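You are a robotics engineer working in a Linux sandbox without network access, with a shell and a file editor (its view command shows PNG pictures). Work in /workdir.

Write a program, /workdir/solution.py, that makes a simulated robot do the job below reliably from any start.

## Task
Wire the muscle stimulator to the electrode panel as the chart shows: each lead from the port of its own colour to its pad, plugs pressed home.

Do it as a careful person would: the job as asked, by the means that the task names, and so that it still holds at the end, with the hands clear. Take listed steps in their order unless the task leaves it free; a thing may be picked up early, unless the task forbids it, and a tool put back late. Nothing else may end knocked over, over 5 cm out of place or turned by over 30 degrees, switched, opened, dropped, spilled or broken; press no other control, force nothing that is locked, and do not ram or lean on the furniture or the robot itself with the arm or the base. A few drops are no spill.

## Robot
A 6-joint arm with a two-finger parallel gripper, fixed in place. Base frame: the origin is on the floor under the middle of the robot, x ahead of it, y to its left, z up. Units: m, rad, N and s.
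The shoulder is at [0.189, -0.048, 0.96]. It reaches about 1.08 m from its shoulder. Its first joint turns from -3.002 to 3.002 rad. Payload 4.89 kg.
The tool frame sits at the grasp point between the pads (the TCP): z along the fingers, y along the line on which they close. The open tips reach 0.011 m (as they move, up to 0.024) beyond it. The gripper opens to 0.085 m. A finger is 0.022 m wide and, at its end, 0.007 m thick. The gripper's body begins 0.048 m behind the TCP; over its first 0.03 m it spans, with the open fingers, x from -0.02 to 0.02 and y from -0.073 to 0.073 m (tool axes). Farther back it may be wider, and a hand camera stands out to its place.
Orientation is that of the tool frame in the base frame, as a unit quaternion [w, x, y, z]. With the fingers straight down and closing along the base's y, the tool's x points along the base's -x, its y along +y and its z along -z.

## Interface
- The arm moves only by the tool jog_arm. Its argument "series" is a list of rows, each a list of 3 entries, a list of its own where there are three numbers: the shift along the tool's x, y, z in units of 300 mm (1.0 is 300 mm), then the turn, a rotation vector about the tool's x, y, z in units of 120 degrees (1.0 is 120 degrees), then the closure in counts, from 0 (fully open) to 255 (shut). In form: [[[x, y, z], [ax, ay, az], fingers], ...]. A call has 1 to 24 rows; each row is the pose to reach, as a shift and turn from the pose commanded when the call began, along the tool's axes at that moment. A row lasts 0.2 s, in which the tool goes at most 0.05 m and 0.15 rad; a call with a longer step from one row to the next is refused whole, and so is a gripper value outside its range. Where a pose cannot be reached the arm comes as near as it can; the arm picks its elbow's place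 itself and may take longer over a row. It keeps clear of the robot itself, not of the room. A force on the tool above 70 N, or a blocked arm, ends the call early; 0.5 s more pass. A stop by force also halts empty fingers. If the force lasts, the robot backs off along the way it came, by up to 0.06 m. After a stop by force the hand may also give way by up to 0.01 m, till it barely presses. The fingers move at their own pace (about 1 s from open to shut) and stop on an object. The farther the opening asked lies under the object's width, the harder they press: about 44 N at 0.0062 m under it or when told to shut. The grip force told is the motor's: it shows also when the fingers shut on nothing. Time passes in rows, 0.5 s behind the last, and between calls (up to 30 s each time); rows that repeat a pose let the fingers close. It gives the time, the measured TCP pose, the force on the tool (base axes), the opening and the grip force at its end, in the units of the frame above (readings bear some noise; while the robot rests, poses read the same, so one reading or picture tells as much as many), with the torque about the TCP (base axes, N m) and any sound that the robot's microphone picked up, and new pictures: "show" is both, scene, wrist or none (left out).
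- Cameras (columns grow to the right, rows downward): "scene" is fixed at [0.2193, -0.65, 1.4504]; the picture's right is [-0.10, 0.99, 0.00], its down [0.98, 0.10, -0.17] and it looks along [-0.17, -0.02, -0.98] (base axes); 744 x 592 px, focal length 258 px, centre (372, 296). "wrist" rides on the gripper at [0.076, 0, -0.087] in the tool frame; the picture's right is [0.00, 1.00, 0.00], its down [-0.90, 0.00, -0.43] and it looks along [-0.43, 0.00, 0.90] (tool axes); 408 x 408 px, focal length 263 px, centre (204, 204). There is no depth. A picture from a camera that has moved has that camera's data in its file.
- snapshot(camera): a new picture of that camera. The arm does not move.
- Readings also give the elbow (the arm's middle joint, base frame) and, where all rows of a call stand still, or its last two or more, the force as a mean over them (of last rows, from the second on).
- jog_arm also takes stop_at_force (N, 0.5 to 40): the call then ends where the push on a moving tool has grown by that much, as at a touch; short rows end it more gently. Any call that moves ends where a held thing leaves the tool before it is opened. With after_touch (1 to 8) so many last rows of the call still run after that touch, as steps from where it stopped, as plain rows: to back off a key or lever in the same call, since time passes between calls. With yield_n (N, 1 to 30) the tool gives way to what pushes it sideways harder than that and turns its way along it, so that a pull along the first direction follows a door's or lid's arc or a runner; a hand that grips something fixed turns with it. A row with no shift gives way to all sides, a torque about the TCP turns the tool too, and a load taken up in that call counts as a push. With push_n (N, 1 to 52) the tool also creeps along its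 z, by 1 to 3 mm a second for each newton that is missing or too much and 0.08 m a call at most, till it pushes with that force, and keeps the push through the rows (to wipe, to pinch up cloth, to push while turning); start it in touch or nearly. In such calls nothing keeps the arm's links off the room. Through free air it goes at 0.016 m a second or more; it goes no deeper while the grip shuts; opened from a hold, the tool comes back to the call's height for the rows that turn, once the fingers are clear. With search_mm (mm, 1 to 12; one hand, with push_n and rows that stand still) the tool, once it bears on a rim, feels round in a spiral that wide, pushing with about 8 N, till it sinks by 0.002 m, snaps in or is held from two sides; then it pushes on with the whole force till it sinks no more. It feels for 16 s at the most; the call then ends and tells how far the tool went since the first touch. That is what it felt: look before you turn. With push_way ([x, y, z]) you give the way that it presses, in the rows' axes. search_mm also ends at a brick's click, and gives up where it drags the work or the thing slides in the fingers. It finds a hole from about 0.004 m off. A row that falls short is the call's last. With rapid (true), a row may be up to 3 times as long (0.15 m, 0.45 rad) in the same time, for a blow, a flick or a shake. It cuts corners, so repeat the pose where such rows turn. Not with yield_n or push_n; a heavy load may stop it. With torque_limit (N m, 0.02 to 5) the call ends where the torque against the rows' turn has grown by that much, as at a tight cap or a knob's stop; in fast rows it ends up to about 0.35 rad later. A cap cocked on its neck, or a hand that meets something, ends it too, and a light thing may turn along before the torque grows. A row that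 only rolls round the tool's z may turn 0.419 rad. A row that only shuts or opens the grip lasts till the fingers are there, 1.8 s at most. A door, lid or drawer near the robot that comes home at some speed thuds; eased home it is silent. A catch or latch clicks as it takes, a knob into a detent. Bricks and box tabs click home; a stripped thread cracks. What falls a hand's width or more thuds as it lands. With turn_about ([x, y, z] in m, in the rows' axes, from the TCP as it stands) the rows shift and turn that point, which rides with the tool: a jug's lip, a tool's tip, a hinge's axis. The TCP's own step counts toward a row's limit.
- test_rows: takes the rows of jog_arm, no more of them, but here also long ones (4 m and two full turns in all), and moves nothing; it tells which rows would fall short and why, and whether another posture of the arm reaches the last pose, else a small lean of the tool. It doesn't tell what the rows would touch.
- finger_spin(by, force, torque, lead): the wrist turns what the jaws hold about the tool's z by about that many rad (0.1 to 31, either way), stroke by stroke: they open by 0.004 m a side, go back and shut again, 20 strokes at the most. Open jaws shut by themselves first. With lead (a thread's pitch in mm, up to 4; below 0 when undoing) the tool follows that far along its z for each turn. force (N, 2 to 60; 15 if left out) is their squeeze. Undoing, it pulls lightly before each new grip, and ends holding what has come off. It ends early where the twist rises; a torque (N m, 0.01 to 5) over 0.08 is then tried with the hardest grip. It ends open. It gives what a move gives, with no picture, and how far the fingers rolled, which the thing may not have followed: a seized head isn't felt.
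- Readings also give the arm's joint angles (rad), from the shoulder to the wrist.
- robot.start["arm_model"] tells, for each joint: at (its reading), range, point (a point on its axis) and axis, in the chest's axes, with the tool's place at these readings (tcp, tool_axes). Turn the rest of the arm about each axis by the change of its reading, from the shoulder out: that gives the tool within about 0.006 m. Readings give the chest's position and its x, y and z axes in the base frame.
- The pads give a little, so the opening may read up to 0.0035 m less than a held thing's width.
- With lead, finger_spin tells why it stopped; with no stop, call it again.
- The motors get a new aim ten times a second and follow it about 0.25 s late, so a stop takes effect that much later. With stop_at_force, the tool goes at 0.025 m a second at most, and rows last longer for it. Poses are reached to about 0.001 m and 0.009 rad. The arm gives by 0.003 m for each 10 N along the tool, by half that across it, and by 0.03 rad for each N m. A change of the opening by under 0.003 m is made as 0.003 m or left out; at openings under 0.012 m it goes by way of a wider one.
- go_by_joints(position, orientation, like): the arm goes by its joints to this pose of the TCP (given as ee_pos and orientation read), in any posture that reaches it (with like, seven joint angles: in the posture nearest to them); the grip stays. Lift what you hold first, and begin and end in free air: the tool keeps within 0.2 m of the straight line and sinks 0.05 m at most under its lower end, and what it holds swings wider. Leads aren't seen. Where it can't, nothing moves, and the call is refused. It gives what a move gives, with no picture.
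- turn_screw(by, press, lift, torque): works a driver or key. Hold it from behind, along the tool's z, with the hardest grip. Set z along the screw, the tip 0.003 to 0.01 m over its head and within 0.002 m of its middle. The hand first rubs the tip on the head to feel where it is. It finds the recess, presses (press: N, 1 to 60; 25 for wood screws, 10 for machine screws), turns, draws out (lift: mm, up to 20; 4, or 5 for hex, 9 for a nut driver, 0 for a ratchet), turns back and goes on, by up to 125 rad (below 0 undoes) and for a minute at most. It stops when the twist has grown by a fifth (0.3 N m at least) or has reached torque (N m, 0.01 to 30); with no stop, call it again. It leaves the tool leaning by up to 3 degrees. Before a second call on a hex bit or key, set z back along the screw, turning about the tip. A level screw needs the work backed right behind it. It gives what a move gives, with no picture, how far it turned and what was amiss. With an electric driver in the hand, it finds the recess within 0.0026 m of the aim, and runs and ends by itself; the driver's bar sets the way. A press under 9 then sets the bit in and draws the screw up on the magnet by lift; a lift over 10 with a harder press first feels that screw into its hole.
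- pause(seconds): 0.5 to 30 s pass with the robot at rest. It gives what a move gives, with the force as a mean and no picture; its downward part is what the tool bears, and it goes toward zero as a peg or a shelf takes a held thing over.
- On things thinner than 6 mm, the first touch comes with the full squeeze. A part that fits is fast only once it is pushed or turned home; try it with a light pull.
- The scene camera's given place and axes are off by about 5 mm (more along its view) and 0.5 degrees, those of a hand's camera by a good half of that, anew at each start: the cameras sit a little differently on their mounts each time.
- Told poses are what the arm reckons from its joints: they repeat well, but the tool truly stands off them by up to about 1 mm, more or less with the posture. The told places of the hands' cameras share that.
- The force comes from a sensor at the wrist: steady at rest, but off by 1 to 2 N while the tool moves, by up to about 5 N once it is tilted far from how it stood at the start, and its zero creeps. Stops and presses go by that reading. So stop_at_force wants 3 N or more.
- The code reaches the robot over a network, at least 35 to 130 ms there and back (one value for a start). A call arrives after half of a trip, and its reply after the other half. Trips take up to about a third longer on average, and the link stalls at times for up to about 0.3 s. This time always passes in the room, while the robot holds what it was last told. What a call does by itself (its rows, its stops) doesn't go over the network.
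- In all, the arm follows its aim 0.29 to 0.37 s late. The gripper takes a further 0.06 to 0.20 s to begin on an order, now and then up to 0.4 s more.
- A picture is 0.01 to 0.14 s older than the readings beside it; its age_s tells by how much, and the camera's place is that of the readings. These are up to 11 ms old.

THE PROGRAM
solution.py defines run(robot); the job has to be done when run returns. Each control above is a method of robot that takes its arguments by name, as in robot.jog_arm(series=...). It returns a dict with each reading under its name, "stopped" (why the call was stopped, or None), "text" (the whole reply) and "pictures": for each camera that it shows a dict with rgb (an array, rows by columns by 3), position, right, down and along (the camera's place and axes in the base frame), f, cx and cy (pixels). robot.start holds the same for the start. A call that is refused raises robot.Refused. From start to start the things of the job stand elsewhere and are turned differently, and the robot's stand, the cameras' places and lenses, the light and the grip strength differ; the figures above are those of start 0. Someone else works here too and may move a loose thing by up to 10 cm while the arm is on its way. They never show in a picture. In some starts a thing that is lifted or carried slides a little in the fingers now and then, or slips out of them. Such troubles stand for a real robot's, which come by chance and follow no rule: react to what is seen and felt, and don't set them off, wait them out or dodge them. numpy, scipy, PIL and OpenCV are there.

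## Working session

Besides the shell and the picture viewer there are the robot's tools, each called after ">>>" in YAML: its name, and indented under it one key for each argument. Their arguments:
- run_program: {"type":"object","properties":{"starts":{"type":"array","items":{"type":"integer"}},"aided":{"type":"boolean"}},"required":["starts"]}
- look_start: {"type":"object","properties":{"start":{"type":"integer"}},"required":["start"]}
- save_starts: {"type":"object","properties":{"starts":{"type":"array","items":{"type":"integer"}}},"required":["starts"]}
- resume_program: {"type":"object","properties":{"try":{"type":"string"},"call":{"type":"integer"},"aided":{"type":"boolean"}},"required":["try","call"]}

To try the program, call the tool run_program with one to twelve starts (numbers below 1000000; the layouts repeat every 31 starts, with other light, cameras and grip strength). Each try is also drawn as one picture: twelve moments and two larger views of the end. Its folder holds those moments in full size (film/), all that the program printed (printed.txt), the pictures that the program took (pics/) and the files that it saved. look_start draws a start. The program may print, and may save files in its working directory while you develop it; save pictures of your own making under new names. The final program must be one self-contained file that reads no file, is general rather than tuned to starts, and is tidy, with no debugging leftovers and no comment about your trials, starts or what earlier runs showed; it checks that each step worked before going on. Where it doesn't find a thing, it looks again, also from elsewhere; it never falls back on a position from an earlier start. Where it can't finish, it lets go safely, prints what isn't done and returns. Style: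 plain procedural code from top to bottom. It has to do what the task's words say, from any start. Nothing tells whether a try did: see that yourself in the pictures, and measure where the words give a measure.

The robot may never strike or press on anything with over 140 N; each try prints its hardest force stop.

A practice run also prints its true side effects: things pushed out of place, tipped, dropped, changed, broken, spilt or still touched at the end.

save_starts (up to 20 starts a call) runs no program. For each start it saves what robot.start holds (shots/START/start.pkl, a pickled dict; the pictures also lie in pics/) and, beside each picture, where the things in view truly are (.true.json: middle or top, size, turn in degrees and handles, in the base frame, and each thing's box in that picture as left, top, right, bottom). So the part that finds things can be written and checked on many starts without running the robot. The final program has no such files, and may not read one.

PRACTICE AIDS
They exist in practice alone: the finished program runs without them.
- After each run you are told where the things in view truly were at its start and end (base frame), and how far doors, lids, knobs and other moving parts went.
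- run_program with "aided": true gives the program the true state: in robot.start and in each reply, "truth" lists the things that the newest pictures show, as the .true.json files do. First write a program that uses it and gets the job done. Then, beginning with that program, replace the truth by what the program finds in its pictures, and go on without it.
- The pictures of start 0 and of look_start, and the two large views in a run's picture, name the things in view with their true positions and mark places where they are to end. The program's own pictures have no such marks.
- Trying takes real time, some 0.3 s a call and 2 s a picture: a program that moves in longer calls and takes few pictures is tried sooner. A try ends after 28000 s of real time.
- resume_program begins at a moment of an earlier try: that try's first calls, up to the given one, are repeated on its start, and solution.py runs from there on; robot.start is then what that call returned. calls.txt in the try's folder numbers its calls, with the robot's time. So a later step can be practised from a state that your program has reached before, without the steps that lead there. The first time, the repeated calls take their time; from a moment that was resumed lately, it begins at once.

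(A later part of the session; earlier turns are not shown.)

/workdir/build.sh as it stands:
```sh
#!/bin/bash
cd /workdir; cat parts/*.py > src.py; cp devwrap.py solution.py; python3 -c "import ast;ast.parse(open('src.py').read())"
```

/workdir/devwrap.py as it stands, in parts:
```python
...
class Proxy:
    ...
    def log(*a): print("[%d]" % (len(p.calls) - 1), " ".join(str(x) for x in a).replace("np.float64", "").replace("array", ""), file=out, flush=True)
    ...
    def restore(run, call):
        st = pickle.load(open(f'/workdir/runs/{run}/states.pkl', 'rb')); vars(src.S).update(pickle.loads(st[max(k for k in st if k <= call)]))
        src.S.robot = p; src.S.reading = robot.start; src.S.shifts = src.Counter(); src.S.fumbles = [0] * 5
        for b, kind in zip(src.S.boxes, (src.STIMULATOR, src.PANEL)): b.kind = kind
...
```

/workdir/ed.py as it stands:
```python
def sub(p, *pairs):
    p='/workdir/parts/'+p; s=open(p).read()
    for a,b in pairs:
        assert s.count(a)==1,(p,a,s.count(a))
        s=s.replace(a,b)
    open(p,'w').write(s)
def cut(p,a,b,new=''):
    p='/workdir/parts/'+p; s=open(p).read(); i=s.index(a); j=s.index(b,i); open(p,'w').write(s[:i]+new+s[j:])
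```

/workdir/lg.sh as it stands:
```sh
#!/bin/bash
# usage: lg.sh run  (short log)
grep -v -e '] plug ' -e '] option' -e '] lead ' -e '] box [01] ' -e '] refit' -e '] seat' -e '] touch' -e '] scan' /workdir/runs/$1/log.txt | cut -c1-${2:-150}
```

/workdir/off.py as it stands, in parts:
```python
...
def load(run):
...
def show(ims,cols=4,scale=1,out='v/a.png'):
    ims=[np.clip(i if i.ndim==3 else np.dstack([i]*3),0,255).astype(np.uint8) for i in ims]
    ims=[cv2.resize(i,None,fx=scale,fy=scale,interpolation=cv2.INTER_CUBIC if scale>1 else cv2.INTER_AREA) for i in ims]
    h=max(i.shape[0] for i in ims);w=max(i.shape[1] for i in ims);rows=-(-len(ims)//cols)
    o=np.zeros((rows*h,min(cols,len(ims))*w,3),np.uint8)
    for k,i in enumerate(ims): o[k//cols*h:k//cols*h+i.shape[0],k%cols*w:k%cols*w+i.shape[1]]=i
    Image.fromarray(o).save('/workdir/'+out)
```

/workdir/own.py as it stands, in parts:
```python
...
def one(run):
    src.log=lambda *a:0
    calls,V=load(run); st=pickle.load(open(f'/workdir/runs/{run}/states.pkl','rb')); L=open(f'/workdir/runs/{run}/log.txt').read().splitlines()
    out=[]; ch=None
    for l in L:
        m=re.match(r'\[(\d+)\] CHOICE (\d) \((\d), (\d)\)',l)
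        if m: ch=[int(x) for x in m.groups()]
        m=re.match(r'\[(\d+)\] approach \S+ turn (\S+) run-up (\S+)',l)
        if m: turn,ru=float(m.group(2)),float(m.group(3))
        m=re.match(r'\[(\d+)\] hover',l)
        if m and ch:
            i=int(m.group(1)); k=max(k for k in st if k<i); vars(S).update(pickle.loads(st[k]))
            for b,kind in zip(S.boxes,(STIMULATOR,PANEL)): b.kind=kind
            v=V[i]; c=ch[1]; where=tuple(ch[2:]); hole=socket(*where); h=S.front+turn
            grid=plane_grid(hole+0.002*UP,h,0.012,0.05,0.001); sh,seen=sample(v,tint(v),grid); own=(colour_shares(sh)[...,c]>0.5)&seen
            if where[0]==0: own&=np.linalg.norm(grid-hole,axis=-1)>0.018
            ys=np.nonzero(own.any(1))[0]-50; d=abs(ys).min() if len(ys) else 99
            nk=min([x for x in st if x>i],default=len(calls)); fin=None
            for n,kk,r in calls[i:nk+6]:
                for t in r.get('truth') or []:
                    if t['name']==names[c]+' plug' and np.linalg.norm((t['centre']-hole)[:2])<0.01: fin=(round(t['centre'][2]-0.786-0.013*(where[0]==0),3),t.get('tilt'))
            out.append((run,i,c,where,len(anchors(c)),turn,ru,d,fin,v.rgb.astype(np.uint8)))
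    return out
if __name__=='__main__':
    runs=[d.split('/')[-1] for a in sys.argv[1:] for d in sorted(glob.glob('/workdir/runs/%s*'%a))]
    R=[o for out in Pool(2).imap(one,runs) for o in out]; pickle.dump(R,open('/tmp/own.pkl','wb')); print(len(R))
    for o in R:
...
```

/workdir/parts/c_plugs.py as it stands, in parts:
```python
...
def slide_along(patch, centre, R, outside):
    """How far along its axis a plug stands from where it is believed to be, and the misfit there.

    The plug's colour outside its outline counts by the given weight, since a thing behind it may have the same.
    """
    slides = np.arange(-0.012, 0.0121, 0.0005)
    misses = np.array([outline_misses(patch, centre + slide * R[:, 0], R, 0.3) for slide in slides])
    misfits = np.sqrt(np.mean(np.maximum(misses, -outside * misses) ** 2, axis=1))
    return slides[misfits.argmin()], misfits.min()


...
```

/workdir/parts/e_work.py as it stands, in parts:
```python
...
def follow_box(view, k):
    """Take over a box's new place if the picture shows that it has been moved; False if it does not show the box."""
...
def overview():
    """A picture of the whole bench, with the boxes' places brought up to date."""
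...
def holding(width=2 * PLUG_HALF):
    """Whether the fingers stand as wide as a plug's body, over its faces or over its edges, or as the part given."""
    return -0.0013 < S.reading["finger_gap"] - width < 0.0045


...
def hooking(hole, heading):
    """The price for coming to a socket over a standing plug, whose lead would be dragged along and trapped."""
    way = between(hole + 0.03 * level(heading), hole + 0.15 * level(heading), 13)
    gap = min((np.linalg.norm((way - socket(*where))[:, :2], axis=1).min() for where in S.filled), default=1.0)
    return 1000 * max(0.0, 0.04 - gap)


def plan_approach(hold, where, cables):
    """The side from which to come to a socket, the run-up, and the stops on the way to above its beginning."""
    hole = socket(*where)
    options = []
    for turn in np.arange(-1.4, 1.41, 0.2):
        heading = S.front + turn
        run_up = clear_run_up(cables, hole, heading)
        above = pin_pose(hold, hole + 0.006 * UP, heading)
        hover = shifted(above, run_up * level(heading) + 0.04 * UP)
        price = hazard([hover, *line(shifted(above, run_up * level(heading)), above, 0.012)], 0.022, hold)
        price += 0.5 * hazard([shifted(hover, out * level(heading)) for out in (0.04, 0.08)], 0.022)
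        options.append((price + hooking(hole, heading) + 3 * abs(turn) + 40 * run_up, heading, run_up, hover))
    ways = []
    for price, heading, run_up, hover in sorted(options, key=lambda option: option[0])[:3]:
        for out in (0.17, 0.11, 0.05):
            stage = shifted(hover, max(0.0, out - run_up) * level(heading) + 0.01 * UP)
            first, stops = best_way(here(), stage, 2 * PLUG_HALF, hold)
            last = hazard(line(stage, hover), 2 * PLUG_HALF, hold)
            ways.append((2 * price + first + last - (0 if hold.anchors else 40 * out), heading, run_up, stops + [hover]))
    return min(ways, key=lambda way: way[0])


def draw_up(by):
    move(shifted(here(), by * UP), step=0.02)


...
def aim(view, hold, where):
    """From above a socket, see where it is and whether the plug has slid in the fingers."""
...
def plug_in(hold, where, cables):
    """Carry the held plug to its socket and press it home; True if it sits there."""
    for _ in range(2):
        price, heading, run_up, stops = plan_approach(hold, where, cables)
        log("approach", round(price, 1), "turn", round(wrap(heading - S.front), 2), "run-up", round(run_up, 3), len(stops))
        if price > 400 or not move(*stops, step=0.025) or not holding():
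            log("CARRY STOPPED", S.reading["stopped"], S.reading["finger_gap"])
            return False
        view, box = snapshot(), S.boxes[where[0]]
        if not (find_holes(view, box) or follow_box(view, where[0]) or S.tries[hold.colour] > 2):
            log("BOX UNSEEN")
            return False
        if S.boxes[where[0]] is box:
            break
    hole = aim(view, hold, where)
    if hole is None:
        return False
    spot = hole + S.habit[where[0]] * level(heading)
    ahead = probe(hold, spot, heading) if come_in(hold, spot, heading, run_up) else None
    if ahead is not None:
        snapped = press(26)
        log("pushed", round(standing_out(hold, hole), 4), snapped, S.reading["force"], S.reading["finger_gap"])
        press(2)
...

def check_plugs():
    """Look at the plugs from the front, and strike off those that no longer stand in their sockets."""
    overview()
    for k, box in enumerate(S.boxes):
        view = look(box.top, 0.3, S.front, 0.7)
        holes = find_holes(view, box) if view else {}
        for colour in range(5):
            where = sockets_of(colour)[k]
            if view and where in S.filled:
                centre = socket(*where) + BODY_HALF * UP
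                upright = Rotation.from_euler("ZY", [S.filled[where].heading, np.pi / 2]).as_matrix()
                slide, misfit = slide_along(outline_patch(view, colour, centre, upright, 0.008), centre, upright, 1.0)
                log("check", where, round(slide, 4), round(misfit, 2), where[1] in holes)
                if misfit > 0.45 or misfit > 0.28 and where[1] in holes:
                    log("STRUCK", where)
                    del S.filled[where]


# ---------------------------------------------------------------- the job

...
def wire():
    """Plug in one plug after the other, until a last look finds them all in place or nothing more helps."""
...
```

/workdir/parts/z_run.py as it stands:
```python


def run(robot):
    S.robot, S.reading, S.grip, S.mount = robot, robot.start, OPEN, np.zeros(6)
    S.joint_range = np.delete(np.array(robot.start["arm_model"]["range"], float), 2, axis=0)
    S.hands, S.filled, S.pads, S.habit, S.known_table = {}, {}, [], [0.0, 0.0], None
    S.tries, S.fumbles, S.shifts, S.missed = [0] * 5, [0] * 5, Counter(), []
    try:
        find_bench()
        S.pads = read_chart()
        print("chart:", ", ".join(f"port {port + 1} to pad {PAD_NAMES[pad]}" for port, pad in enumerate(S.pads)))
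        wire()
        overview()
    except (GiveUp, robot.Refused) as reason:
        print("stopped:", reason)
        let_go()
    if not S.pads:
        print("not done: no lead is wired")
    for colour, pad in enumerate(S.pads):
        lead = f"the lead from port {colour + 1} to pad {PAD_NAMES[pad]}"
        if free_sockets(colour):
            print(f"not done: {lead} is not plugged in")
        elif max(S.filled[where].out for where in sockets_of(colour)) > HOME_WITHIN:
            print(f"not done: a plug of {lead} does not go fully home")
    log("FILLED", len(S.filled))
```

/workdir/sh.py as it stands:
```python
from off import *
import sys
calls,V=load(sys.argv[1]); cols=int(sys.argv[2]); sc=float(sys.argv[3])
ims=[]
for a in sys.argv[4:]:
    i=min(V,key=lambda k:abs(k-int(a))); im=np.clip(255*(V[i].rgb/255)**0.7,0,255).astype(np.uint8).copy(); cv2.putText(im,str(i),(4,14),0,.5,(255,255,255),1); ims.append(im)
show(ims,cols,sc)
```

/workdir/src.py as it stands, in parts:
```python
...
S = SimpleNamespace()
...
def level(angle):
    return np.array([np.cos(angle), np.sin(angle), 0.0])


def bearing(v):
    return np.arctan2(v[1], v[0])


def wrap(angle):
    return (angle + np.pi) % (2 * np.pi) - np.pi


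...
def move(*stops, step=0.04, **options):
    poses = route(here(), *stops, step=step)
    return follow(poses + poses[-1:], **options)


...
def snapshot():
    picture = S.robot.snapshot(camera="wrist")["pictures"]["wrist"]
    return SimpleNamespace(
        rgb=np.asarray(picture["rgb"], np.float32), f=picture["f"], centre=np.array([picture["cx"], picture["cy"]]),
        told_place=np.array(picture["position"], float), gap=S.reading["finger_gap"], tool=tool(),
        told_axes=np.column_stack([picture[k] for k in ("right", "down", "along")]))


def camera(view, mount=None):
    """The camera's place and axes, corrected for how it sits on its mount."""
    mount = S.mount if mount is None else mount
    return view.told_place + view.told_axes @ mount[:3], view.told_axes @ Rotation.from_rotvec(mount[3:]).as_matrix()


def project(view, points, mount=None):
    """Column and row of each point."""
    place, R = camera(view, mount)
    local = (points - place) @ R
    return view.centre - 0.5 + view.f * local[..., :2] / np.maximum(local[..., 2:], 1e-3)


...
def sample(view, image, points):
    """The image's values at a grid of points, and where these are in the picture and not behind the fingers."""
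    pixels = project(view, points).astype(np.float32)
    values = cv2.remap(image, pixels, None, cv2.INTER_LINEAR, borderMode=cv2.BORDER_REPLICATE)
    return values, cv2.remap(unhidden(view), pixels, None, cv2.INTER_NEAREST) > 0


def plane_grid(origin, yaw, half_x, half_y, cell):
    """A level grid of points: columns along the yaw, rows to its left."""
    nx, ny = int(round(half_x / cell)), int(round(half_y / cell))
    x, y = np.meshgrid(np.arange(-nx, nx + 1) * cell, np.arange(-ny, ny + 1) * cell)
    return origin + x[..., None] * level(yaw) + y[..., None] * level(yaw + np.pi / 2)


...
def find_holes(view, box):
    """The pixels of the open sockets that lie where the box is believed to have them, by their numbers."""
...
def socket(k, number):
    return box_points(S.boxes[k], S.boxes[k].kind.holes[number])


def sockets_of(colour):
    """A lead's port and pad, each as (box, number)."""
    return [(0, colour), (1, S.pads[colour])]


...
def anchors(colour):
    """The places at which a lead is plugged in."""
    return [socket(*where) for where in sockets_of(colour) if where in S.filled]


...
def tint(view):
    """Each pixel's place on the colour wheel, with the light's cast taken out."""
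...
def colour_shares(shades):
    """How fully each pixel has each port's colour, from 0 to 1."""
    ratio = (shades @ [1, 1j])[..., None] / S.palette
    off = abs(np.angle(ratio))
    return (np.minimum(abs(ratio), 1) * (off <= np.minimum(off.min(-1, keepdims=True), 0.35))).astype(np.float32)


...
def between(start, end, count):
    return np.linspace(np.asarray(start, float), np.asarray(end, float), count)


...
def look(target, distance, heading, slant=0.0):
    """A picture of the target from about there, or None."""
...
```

```bash
cd /workdir && cat > chk.py <<'E'
import sys,re; from off import *
from multiprocessing import Pool
def cover(view, where, colour):
    eye=camera(view)[0]; c=socket(*where); side=level(bearing(eye-c)+np.pi/2); toward=level(bearing(eye-c))
    best=0
    for dx in (-0.005,0,0.005):
        grid=c+dx*side+0.004*toward+np.multiply.outer(np.arange(0.016,0.0281,0.002),UP)[:,None]+np.multiply.outer(np.arange(-0.004,0.0041,0.002),side)[None]
        sh,seen=sample(view,tint(view),grid)
        best=max(best,(colour_shares(sh)[...,colour]>0.4).mean())
    return best
def one(run):
    src.log=lambda *a:0
    try:
        calls,V=load(run); st=pickle.load(open(f'/workdir/runs/{run}/states.pkl','rb')); L=open(f'/workdir/runs/{run}/log.txt').read().splitlines()
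    except Exception: return []
    out=[]
    for l in L:
        m=re.match(r'\[(\d+)\] check \((\d), (\d)\) (\S+) (\S+) (\S+)',l)
        if m:
            i=int(m.group(1)); k=max(k for k in st if k<i); vars(S).update(pickle.loads(st[k]))
            for b,kind in zip(S.boxes,(STIMULATOR,PANEL)): b.kind=kind
            where=(int(m.group(2)),int(m.group(3))); c=where[1] if where[0]==0 else S.pads.index(where[1])
            out.append((run,i,where,c,float(m.group(5)),m.group(6),round(cover(V[i],where,c),2)))
    return out
if __name__=='__main__':
    runs=[d.split('/')[-1] for a in sys.argv[1:] for d in sorted(glob.glob('/workdir/runs/%s*'%a))]
    R=[o for out in Pool(2).imap(one,runs) for o in out]; print(len(R))
    for o in sorted(R,key=lambda o:o[-1])[:25]: print(o)
E
python3 chk.py 034 038 042
```

```text
320
('042_start172', 521, (1, 3), 0, 0.37, 'False', np.float64(0.2))
('034_start116', 400, (1, 1), 4, 0.26, 'False', np.float64(0.26))
('034_start119', 408, (1, 2), 1, 0.25, 'False', np.float64(0.37))
('042_start128', 409, (0, 3), 3, 0.25, 'False', np.float64(0.37))
('034_start114', 397, (0, 3), 3, 0.18, 'False', np.float64(0.43))
('034_start111', 527, (1, 1), 4, 0.27, 'False', np.float64(0.46))
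('042_start138', 482, (0, 4), 4, 0.33, 'False', np.float64(0.46))
('034_start120', 432, (1, 2), 1, 0.2, 'False', np.float64(0.49))
('038_start126', 394, (1, 2), 1, 0.12, 'False', np.float64(0.51))
('042_start138', 482, (0, 3), 3, 0.27, 'False', np.float64(0.51))
('038_start142', 472, (1, 1), 4, 0.29, 'False', np.float64(0.54))
('034_start111', 527, (1, 3), 0, 0.3, 'False', np.float64(0.57))
('042_start132', 444, (0, 4), 4, 0.22, 'False', np.float64(0.57))
('034_start114', 397, (0, 4), 4, 0.24, 'False', np.float64(0.63))
('038_start142', 470, (0, 2), 2, 0.29, 'False', np.float64(0.69))
('042_start131', 414, (1, 0), 2, 0.14, 'False', np.float64(0.69))
('034_start117', 460, (0, 2), 2, 0.25, 'False', np.float64(0.71))
('038_start124', 395, (0, 4), 4, 0.21, 'False', np.float64(0.71))
('042_start133', 419, (0, 4), 4, 0.13, 'False', np.float64(0.71))
('042_start130', 434, (1, 1), 4, 0.32, 'False', np.float64(0.77))
('042_start136', 417, (1, 0), 2, 0.1, 'False', np.float64(0.77))
('034_start111', 525, (0, 2), 2, 0.16, 'False', np.float64(0.8))
('034_start117', 460, (0, 0), 0, 0.12, 'False', np.float64(0.83))
('034_start117', 462, (1, 0), 2, 0.12, 'False', np.float64(0.86))
('042_start135', 438, (1, 0), 2, 0.21, 'False', np.float64(0.86))
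```

```bash
cd /workdir && python3 - <<'E'
from off import *
R=pickle.load(open('/tmp/own.pkl','rb'))
print(len(R), sorted({o[0][:3] for o in R}))
bad=[o for o in R if (o[8] and (o[8][0]>0.0015 or o[8][1]>2)) or (o[7]<25 and o[3][0]==1)]
for o in bad: print(o[:9])
good=[o for o in R if o[3]==(1,0) and o not in bad][:8]
for o in good: print('g',o[:9])
ims=[]
for o in (bad+good)[:12]:
    im=np.clip(255*(o[9]/255)**0.7,0,255).astype(np.uint8).copy(); cv2.putText(im,'%s %d'%(o[0],o[1]),(4,14),0,.5,(255,255,255),1); ims.append(im)
show(ims,4,1)
E
```

```text
421 ['028', '034', '038', '042']
('028_start23', 52, 4, (0, 4), 0, 0.0, 0.0, 99, (0.001, 3))
('028_start23', 300, 2, (1, 0), 1, 0.0, 0.0, np.int64(42), (0.003, 1))
('038_start125', 162, 2, (1, 0), 1, 0.2, 0.0, 99, (0.001, 3))
('038_start142', 176, 2, (1, 0), 1, 0.0, 0.0, 99, (0.001, 3))
('042_start129', 153, 2, (1, 0), 1, 0.0, 0.0, np.int64(4), (0.002, 7))
('042_start129', 628, 2, (1, 0), 1, 0.8, 0.025, np.int64(5), (0.083, 15))
('042_start133', 153, 2, (1, 0), 1, 0.2, 0.0, np.int64(14), (0.001, 8))
('042_start172', 85, 0, (1, 3), 1, 0.0, 0.0, 99, (0.001, 3))
('042_start172', 217, 4, (0, 4), 0, 0.0, 0.015, 99, (0.003, 3))
('042_start172', 817, 4, (0, 4), 1, 0.0, 0.0, 99, (0.079, 16))
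('042_start172', 1094, 0, (1, 3), 1, 0.0, 0.0, 99, (0.005, 4))
('042_start172', 1202, 0, (1, 3), 1, 0.0, 0.0, 99, (0.001, 3))
g ('028_start22', 172, 2, (1, 0), 1, 0.2, 0.0, 99, (0.0, 0))
g ('028_start24', 154, 2, (1, 0), 1, 0.2, 0.0, np.int64(38), (0.0, 1))
g ('028_start25', 153, 2, (1, 0), 1, 0.2, 0.0, 99, (0.0, 0))
g ('028_start26', 247, 2, (1, 0), 1, 0.2, 0.02, 99, (0.0, 0))
g ('028_start27', 98, 2, (1, 0), 1, 0.0, 0.0, np.int64(40), (0.0, 0))
g ('028_start28', 153, 2, (1, 0), 1, 0.2, 0.0, 99, (0.0, 1))
g ('028_start29', 154, 2, (1, 0), 1, 0.2, 0.0, 99, (0.0, 0))
g ('034_start111', 174, 2, (1, 0), 1, 0.0, 0.0, 99, (0.0, 0))
```

View /workdir/v/a.png

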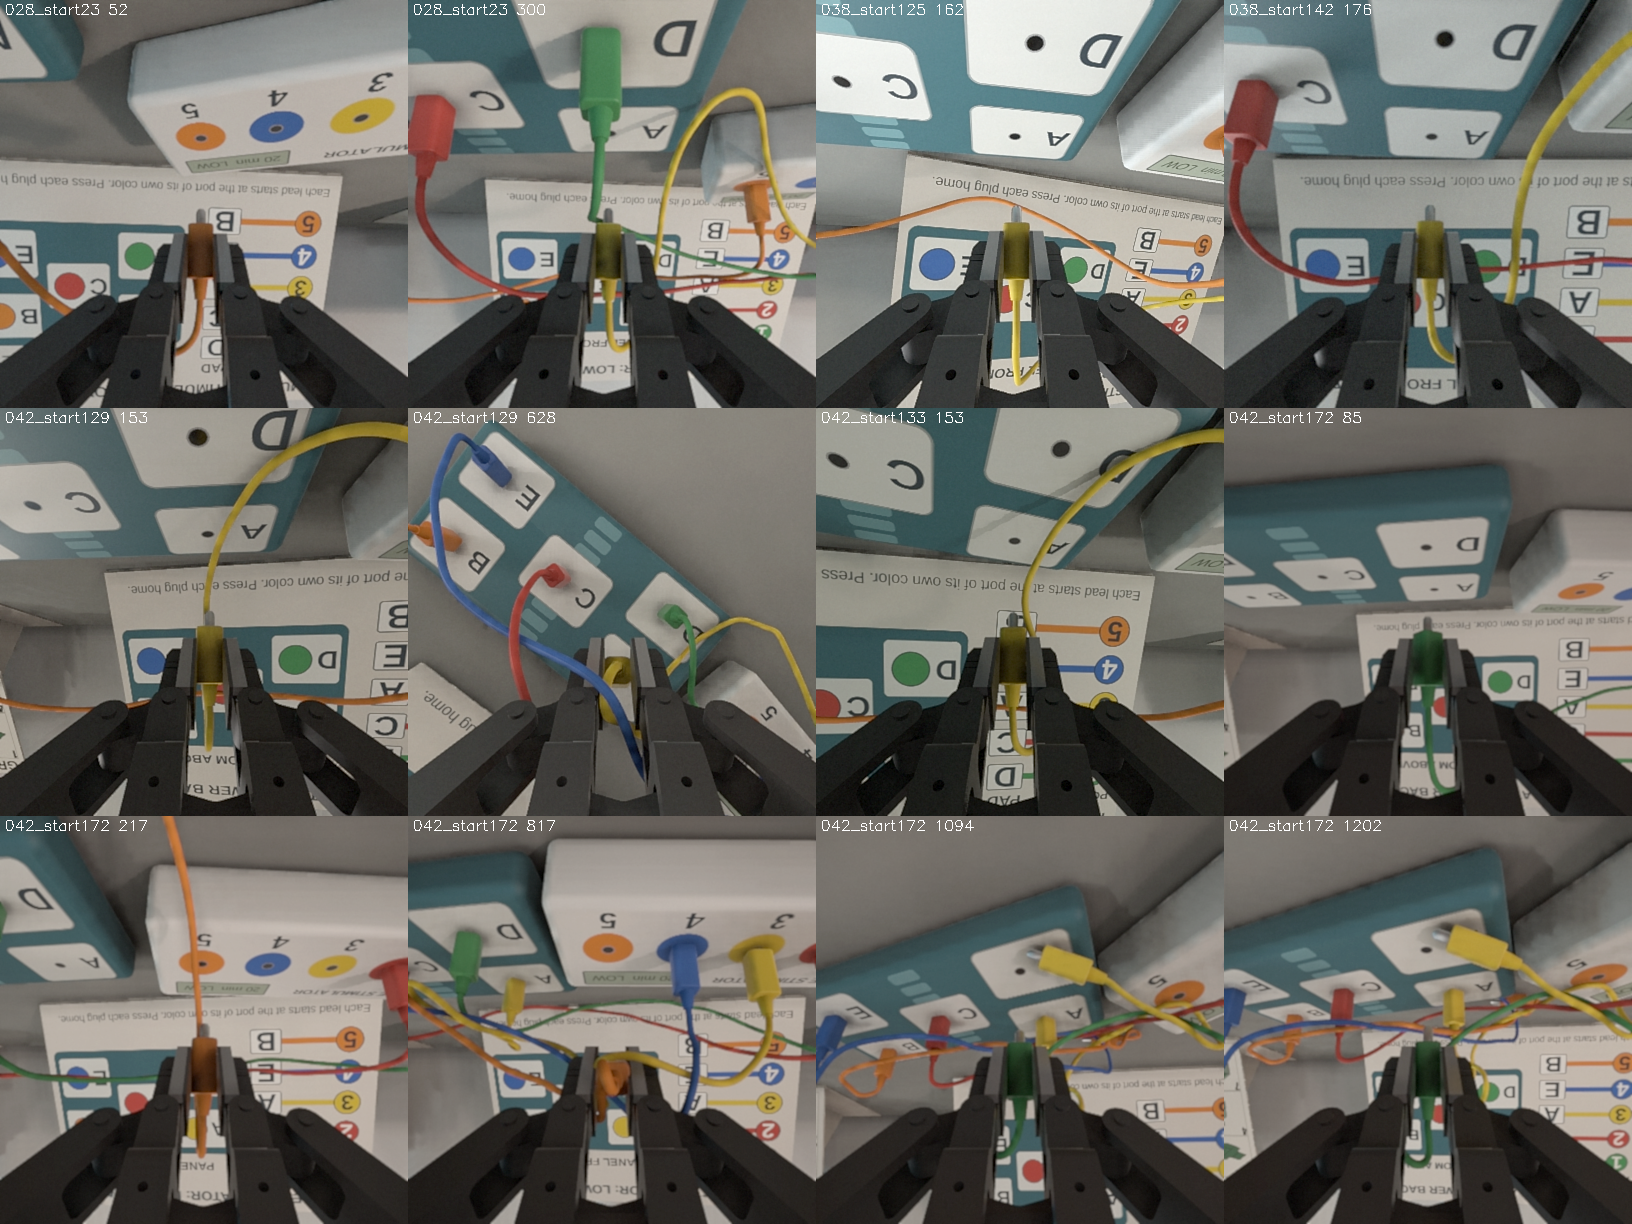

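```bash
cd /workdir && cat > own2.py <<'E'
import sys,re; from off import *
from multiprocessing import Pool
names=['green','red','yellow','blue','orange']
def one(run):
    src.log=lambda *a:0
    calls,V=load(run); st=pickle.load(open(f'/workdir/runs/{run}/states.pkl','rb')); L=open(f'/workdir/runs/{run}/log.txt').read().splitlines()
    out=[]; ch=None
    for l in L:
        m=re.match(r'\[(\d+)\] CHOICE (\d) \((\d), (\d)\)',l)
        if m: ch=[int(x) for x in m.groups()]
        m=re.match(r'\[(\d+)\] approach \S+ turn (\S+) run-up (\S+)',l)
        if m: turn,ru=float(m.group(2)),float(m.group(3))
        m=re.match(r'\[(\d+)\] hover',l)
        if m and ch:
            i=int(m.group(1)); k=max(k for k in st if k<i); vars(S).update(pickle.loads(st[k]))
            for b,kind in zip(S.boxes,(STIMULATOR,PANEL)): b.kind=kind
            v=V[i]; c=ch[1]; where=tuple(ch[2:]); hole=socket(*where); h=S.front+turn
            grid=plane_grid(hole,h,0.03,0.022,0.001); sh,seen=sample(v,tint(v),grid)
            own=(colour_shares(sh)[...,c]>0.5)&seen&(project(v,grid)[...,1]<v.centre[1])&(np.linalg.norm(grid-socket(0,c),axis=-1)>0.018)
            aside=(grid[own]-hole)@level(h+np.pi/2)
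            out.append((run,i,c,where,len(anchors(c)),turn,ru,int(own.sum()),round(float(aside.mean()),4) if own.any() else 0,v.rgb.astype(np.uint8)))
    return out
if __name__=='__main__':
    runs=[d.split('/')[-1] for a in sys.argv[1:] for d in sorted(glob.glob('/workdir/runs/%s*'%a))]
    R=[o for out in Pool(2).imap(one,runs) for o in out]; print(len(R))
    R=sorted([o for o in R if o[7]>3],key=lambda o:-o[7]); ims=[]
    for o in R: print(o[:9])
    for o in R[:16]:
        im=np.clip(255*(o[9]/255)**0.7,0,255).astype(np.uint8).copy(); cv2.putText(im,'%s %d %d'%(o[0],o[1],o[7]),(4,14),0,.5,(255,255,255),1); ims.append(im[:300])
    show(ims,4,1)
E
python3 own2.py 028 031 034 038 042
```

```text
484
('042_start129', 153, 2, (1, 0), 1, 0.0, 0.0, 281, -0.0089)
('031_start37', 514, 0, (0, 0), 0, 0.0, 0.0, 249, -0.017)
('034_start115', 54, 4, (0, 4), 0, 0.0, 0.0, 224, 0.0179)
('034_start119', 267, 4, (0, 4), 0, 0.6, 0.055, 208, 0.0167)
('038_start146', 50, 4, (0, 4), 0, 0.0, 0.0, 206, 0.0182)
('042_start133', 153, 2, (1, 0), 1, 0.2, 0.0, 202, -0.0175)
('028_start22', 52, 4, (0, 4), 0, 0.0, 0.0, 182, 0.0162)
('031_start45', 378, 3, (0, 3), 0, 0.0, 0.0, 150, 0.0101)
('031_start50', 269, 3, (0, 3), 0, 0.0, 0.02, 138, 0.0066)
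('042_start172', 217, 4, (0, 4), 0, 0.0, 0.015, 112, 0.0044)
('042_start172', 817, 4, (0, 4), 1, 0.0, 0.0, 16, 0.0206)
('031_start45', 312, 2, (0, 2), 0, 0.0, 0.0, 11, -0.022)
('038_start141', 357, 4, (0, 4), 0, -0.2, 0.0, 9, -0.0209)
```

View /workdir/v/a.png

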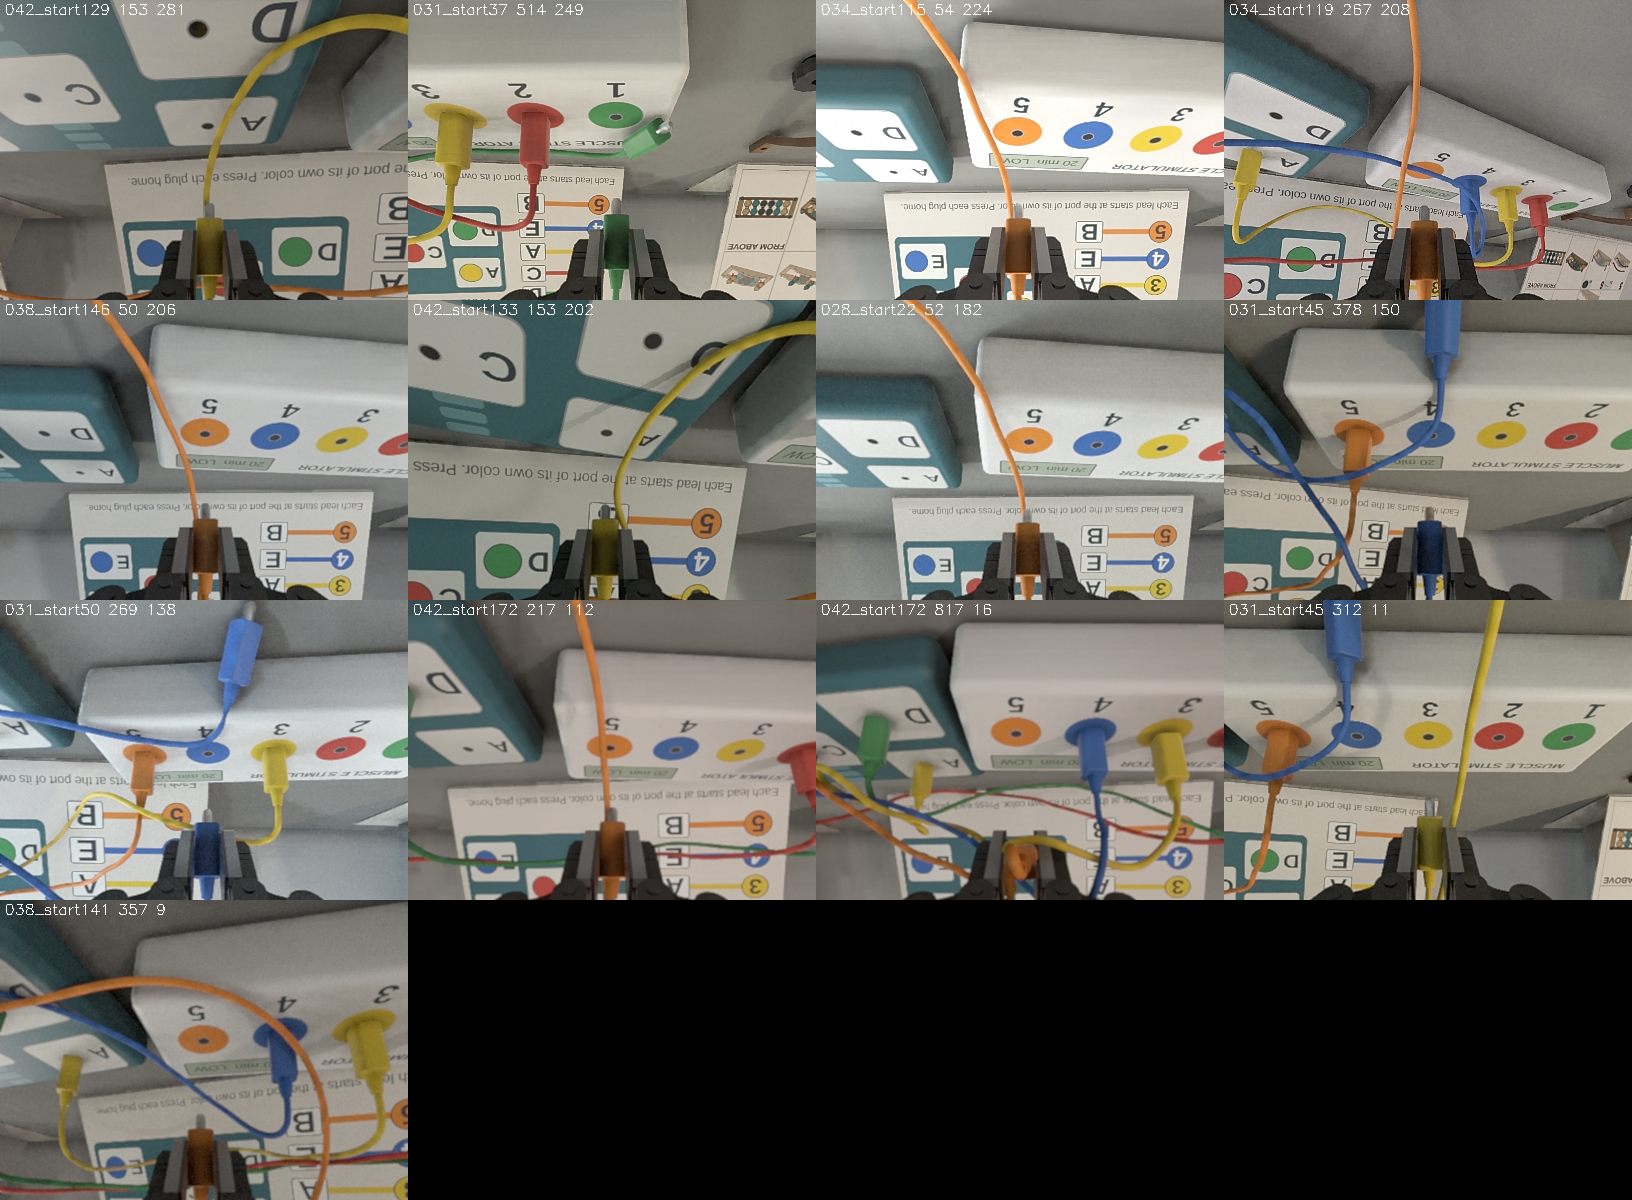

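```bash
cd /workdir && python3 - <<'E'
from ed import *
sub('e_work.py',
('''def plan_approach(hold, where, cables):
    """The side from which to come to a socket, the run-up, and the stops on the way to above its beginning."""
''','''def plan_approach(hold, where, cables, fouled):
    """The side from which to come to a socket, the run-up, and the stops on the way to above its beginning."""
'''),
('''        options.append((price + hooking(hole, heading) + 3 * abs(turn) + 40 * run_up, heading, run_up, hover))
''','''        price += sum(30 * max(0.0, 1 - abs(heading - foul) / 0.7) for foul in fouled)
        options.append((price + hooking(hole, heading) + 3 * abs(turn) + 40 * run_up, heading, run_up, hover))
'''),
('''def draw_up(by):''','''def fouling(view, colour, hole, heading):
    """If the held plug's own lead hangs by the hole, the heading at which it would run right under the pin."""
    grid = plane_grid(hole, heading, 0.03, 0.022, 0.001)
    shades, seen = sample(view, tint(view), grid)
    own = seen & (colour_shares(shades)[..., colour] > 0.5) & (project(view, grid)[..., 1] < view.centre[1])
    aside = (grid[own & (np.linalg.norm(grid - socket(0, colour), axis=-1) > 0.018)] - hole) @ level(heading + np.pi / 2)
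    return heading + aside.mean() / 0.04 if len(aside) > 40 else None


def hover_over(hold, where, cables):
    """Carry the held plug to above its socket, with its own lead clear of it; the picture, heading and run-up."""
    fouled = []
    for _ in range(4):
        price, heading, run_up, stops = plan_approach(hold, where, cables, fouled)
        log("approach", round(price, 1), "turn", round(wrap(heading - S.front), 2), "run-up", round(run_up, 3), len(stops))
        if price > 400 or not move(*stops, step=0.025) or not holding():
            log("CARRY STOPPED", S.reading["stopped"], S.reading["finger_gap"])
            return None
        view, box = snapshot(), S.boxes[where[0]]
        if not (find_holes(view, box) or follow_box(view, where[0]) or S.tries[hold.colour] > 2):
            log("BOX UNSEEN")
            return None
        if S.boxes[where[0]] is box:
            foul = fouling(view, hold.colour, socket(*where), heading)
            if foul is None or len(fouled) == 2:
                return view, heading, run_up
            log("FOULED", round(wrap(foul - S.front), 2))
            fouled.append(foul)
    return None


def draw_up(by):'''))
cut('e_work.py','''    for _ in range(2):
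        price, heading, run_up, stops = plan_approach(hold, where, cables)''','''    hole = aim(view, hold, where)''','''    arrival = hover_over(hold, where, cables)
    if arrival is None:
        return False
    view, heading, run_up = arrival
''')
cut('e_work.py','def check_plugs():','# ---------------------------------------------------------------- the job','''def stands(view, colour, where):
    """Whether a picture from a slant shows a plug's colour where its body should stand over a socket."""
    side = level(bearing(camera(view)[0] - socket(*where)) + np.pi / 2)
    grid = socket(*where) + np.outer(np.arange(0.018, 0.029, 0.002), UP)[:, None] + between(-0.01 * side, 0.01 * side, 11)
    share = (colour_shares(sample(view, tint(view), grid)[0])[..., colour] > 0.4).mean()
    log("check", where, round(share, 2))
    return share > 0.25


def check_plugs():
    """Look at the plugs, and strike off those that are seen in their sockets from none of several sides."""
    overview()
    for k, box in enumerate(S.boxes):
        unseen, looks = list(range(5)), 0
        for turn in (0.0, -0.6, 0.6):
            view = unseen and look(box.top, 0.3, S.front + turn, 0.8)
            if view:
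                unseen, looks = [colour for colour in unseen if not stands(view, colour, sockets_of(colour)[k])], looks + 1
        for colour in unseen if looks > 1 else ():
            log("STRUCK", sockets_of(colour)[k])
            del S.filled[sockets_of(colour)[k]]


''')
E
cat ed.py; grep -n "slide_along\|\.heading" parts/*.py; sed -n '/^def plug_in/,/^def stands/p' parts/e_work.py; python3 -c "
import pickle
for r in ('042_start129','042_start133','042_start172'): print(r,sorted(pickle.load(open(f'runs/{r}/states.pkl','rb')))[:14])"
```

```text
def sub(p, *pairs):
    p='/workdir/parts/'+p; s=open(p).read()
    for a,b in pairs:
        assert s.count(a)==1,(p,a,s.count(a))
        s=s.replace(a,b)
    open(p,'w').write(s)
def cut(p,a,b,new=''):
    p='/workdir/parts/'+p; s=open(p).read(); i=s.index(a); j=s.index(b,i); open(p,'w').write(s[:i]+new+s[j:])
parts/c_plugs.py:165:def slide_along(patch, centre, R, outside):
parts/e_work.py:528:    slide, misfit = slide_along(outline_patch(view, hold.colour, *posed, 0.012, held=True), *posed, 0.3)
def plug_in(hold, where, cables):
    """Carry the held plug to its socket and press it home; True if it sits there."""
    arrival = hover_over(hold, where, cables)
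    if arrival is None:
        return False
    view, heading, run_up = arrival
    hole = aim(view, hold, where)
    if hole is None:
        return False
    spot = hole + S.habit[where[0]] * level(heading)
    ahead = probe(hold, spot, heading) if come_in(hold, spot, heading, run_up) else None
    if ahead is not None:
        snapped = press(26)
        log("pushed", round(standing_out(hold, hole), 4), snapped, S.reading["force"], S.reading["finger_gap"])
        press(2)
        if snapped or held_sideways():
            S.habit[where[0]] += 0.4 * ahead
            out = press_home(hole, heading)
            back_off(heading)
            if out > -0.004:
                S.filled[where] = SimpleNamespace(heading=heading, out=out)
            return where in S.filled
    draw_up(0.022)
    move(shifted(here(), 0.025 * UP + 0.03 * level(heading)), step=0.02)
    return False


def stands(view, colour, where):
042_start129 [26, 62, 94, 132, 177, 215, 248, 287, 322, 358, 398, 415, 432, 449]
042_start133 [28, 64, 96, 134, 167, 209, 242, 262, 303, 338, 378]
042_start172 [30, 66, 101, 139, 155, 193, 274, 308, 346, 367, 403, 442, 460, 479]
```

```bash
cd /workdir && python3 - <<'E'
from ed import *
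sub('e_work.py',('S.filled[where] = SimpleNamespace(heading=heading, out=out)','S.filled[where] = out'),
('*posed, 0.012, held=True), *posed, 0.3)','*posed, 0.012, held=True), *posed)'))
sub('z_run.py',('S.filled[where].out','S.filled[where]'))
sub('c_plugs.py',('def slide_along(patch, centre, R, outside):','def slide_along(patch, centre, R):'),
("The plug's colour outside its outline counts by the given weight, since a thing behind it may have the same.","The plug's colour outside its outline counts for less, since a thing behind it may have the same."),
('-outside * misses','-0.3 * misses'))
E
./build.sh; cat > exp_on.py <<'E'
restore("042_start129", 132); wire(); log("FILLED", len(S.filled))
E
grep -n "" runs/042_start129/calls.txt | sed -n 128,136p | cut -c1-120
```

```text
128:128 210.7 s jog_arm
129:129 212.2 s jog_arm
130:130 213.7 s jog_arm
131:131 215.4 s jog_arm
132:132 217.5 s jog_arm
133:133 219.3 s jog_arm
134:134 222.0 s jog_arm
135:135 222.1 s snapshot
136:136 224.9 s jog_arm
```

>>> resume_program:
  try: "042_start129"
  call: 132
  aided: true

```text
start 129: the program ran to its end; ended at 634 s after 257 calls; force stops 0; side effects: none; picture: runs/043_start129/film.png
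truly, at the start (base frame, m): blue lead middle [0.682, -0.367, 0.744]; blue plug middle [0.909, -0.412, 0.747], turned -172.0 degrees; blue plug middle [0.455, -0.324, 0.747], turned 149.0 degrees; yellow lead middle [0.535, -0.38, 0.744]; yellow plug middle [0.766, -0.373, 0.747], turned -162.0 degrees; yellow plug middle [0.304, -0.371, 0.747], turned 105.0 degrees; green lead middle [0.677, -0.371, 0.743]; green plug middle [0.905, -0.331, 0.747], turned -165.0 degrees; green plug middle [0.45, -0.409, 0.747], turned -162.0 degrees; orange lead middle [0.608, -0.417, 0.743]; orange plug middle [0.839, -0.41, 0.747], turned 30.0 degrees; orange plug middle [0.376, -0.427, 0.747], turned 23.0 degrees; red lead middle [0.643, -0.458, 0.743]; red plug middle [0.874, -0.451, 0.747], turned 174.0 degrees; red plug middle [0.411, -0.466, 0.747], turned 166.0 degrees; green mailer left inner wall middle [0.214, -0.441, 0.741], turned to 0.0 degrees (shut 90.0, open 0.0)
truly, at the end (base frame, m): blue lead middle [0.526, -0.593, 0.855]; blue plug middle [0.699, -0.581, 0.799], turned -97.0 degrees; blue plug middle [0.373, -0.535, 0.786], turned 85.0 degrees; yellow lead middle [0.61, -0.582, 0.805]; yellow plug middle [0.743, -0.588, 0.799], turned -97.0 degrees; yellow plug middle [0.535, -0.602, 0.786], turned 17.0 degrees; green lead middle [0.671, -0.577, 0.835]; green plug middle [0.83, -0.603, 0.799], turned -96.0 degrees; green plug middle [0.537, -0.54, 0.786], turned 84.0 degrees; orange lead middle [0.51, -0.639, 0.852]; orange plug middle [0.656, -0.574, 0.799], turned -95.0 degrees; orange plug middle [0.371, -0.597, 0.786], turned 84.0 degrees; red lead middle [0.61, -0.62, 0.85]; red plug middle [0.786, -0.596, 0.799], turned -95.0 degrees; red plug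 middle [0.454, -0.568, 0.786], turned 72.0 degrees; back electrode panel middle [0.459, -0.568, 0.756], turned 178.0 degrees
truly, parts that move: green mailer left inner wall turns from 90 (shut) to 0 (open) degrees: 0 at the start, 0 to 0 on the way, 0 at the end
```

```bash
cd /workdir && ./lg.sh 043_start129 140 | grep -E "approach|FOULED|home|check|COMB|FILLED|hover"; python3 sh.py 043_start129 3 1 21 23 26; cat > exp_on.py <<'E'
restore("042_start172", 193); wire(); log("FILLED", len(S.filled))
E
```

```text
[17] approach 0.3 turn 0.0 run-up 0.0 2
[20] FOULED -0.36
[20] approach 2.5 turn 0.4 run-up 0.0 2
[22] hover [-0.0003  0.0007  0.    ] slide 0.0015 0.12 [-0.0021  0.      0.0238]
[34] home 0.0003 [-1.3, -0.1, 7.6] 0.0076
[57] approach -3.7 turn 0.0 run-up 0.0 2
[60] hover [0.     0.0009 0.    ] slide 0.0005 0.1 [-0.0036  0.      0.0249]
[72] home 0.0002 [-1.8, 0.1, 5.1] 0.0076
[91] approach 0.2 turn 0.0 run-up 0.0 2
[93] hover [-0.0002 -0.      0.    ] slide 0.001 0.11 [-0.0034  0.      0.0246]
[105] home 0.0002 [-1.1, 1.9, 6.6] 0.0076
[129] approach -5.3 turn 0.0 run-up 0.0 2
[132] hover [0.0003 0.0012 0.    ] slide 0.0 0.11 [-0.0036  0.      0.0247]
[144] home 0.0003 [-2.3, 0.0, 6.0] 0.0076
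[164] approach 10.9 turn -0.2 run-up 0.0 2
[167] hover [0.0001 0.0006 0.    ] slide 0.0015 0.14 [-0.0018  0.      0.0249]
[179] home 0.0002 [-1.7, -0.2, 6.2] 0.0076
[200] approach -5.4 turn 0.0 run-up 0.0 2
[203] hover [0.0003 0.0009 0.    ] slide 0.0005 0.16 [-0.004   0.      0.0247]
[215] home 0.0002 [-2.3, 1.9, 7.2] 0.0076
[234] approach 0.2 turn 0.0 run-up 0.0 2
[236] hover [0.0002 0.0006 0.    ] slide 0.002 0.18 [-0.0016  0.      0.0246]
[248] home 0.0002 [0.3, -0.3, 5.7] 0.0076
[255] check (0, 0) 0.64
[255] check (0, 1) 0.64
[255] check (0, 2) 0.64
[255] check (0, 3) 0.64
[255] check (0, 4) 0.35
[257] check (1, 3) 0.65
[257] check (1, 2) 0.64
[257] check (1, 0) 0.85
[257] check (1, 4) 0.73
[257] check (1, 1) 0.73
[257] FILLED 10
```

View /workdir/v/a.png

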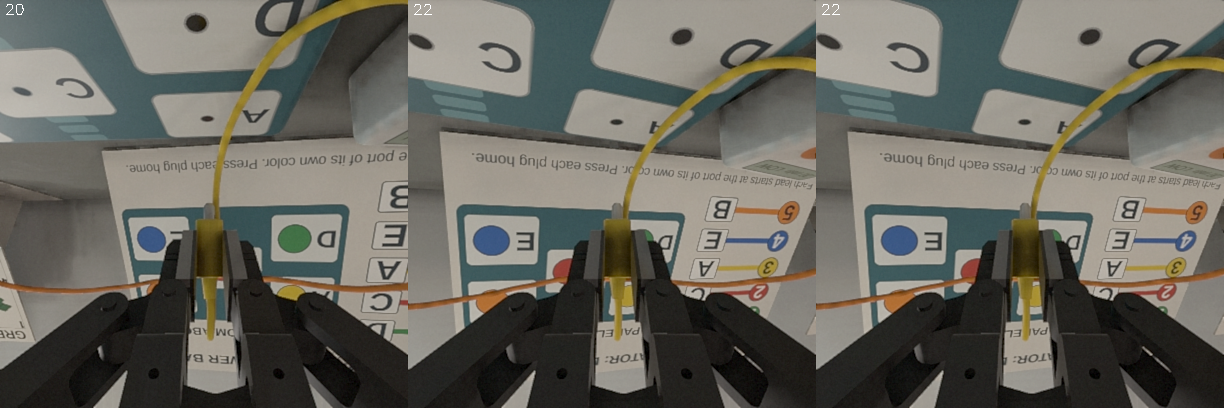

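>>> resume_program:
  try: "042_start172"
  call: 193
  aided: true

```text
start 172: the program ran to its end; ended at 1184 s after 534 calls; force stops 0; side effects: none; picture: runs/044_start172/film.png
truly, at the start (base frame, m): blue lead middle [0.633, -0.366, 0.744]; blue plug middle [0.855, -0.422, 0.747], turned 111.0 degrees; blue plug middle [0.413, -0.337, 0.747], turned 130.0 degrees; yellow lead middle [0.616, -0.367, 0.744]; yellow plug middle [0.846, -0.379, 0.747], turned -91.0 degrees; yellow plug middle [0.386, -0.373, 0.747], turned 112.0 degrees; green lead middle [0.533, -0.392, 0.744]; green plug middle [0.765, -0.388, 0.747], turned -175.0 degrees; green plug middle [0.302, -0.391, 0.747], turned 177.0 degrees; orange lead middle [0.615, -0.377, 0.744]; orange plug middle [0.841, -0.331, 0.747], turned 122.0 degrees; orange plug middle [0.389, -0.428, 0.747], turned -81.0 degrees; red lead middle [0.521, -0.445, 0.743]; red plug middle [0.752, -0.457, 0.747], turned 171.0 degrees; red plug middle [0.289, -0.432, 0.747], turned -169.0 degrees; green mailer left wall top middle [0.13, -0.441, 0.741], turned to 0.0 degrees (shut 90.0, open 0.0)
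truly, at the end (base frame, m): blue lead middle [0.489, -0.579, 0.809]; blue plug middle [0.638, -0.605, 0.799], turned -93.0 degrees; blue plug middle [0.32, -0.563, 0.786], turned 88.0 degrees; yellow lead middle [0.601, -0.667, 0.798]; yellow plug middle [0.682, -0.609, 0.799], turned -93.0 degrees; yellow plug middle [0.487, -0.618, 0.786], turned 132.0 degrees; green lead middle [0.611, -0.643, 0.821]; green plug middle [0.485, -0.555, 0.788], turned 68.0 degrees; orange lead middle [0.482, -0.578, 0.82]; orange plug middle [0.595, -0.6, 0.799], turned -70.0 degrees; orange plug middle [0.323, -0.625, 0.786], turned 66.0 degrees; red lead middle [0.559, -0.648, 0.816]; red plug middle [0.403, -0.59, 0.786], turned 85.0 degrees; back electrode panel middle [0.408, -0.59, 0.756], turned -177.0 degrees; muscle stimulator middle [0.681, -0.617, 0.762], turned 174.0 degrees; black thumb nut middle [0.907, -0.465, 0.747], turned 0.0 degrees
truly, parts that move: green mailer left wall top turns from 90 (shut) to 0 (open) degrees: 0 at the start, 0 to 0 on the way, 0 at the end; green mailer left back ear turns from 90 (shut) to 0 (open) degrees: 0 at the start, 0 to 0 on the way, 0 at the end; green mailer left inner wall turns from 90 (shut) to 0 (open) degrees: 0 at the start, 0 to 0 on the way, 0 at the end
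```

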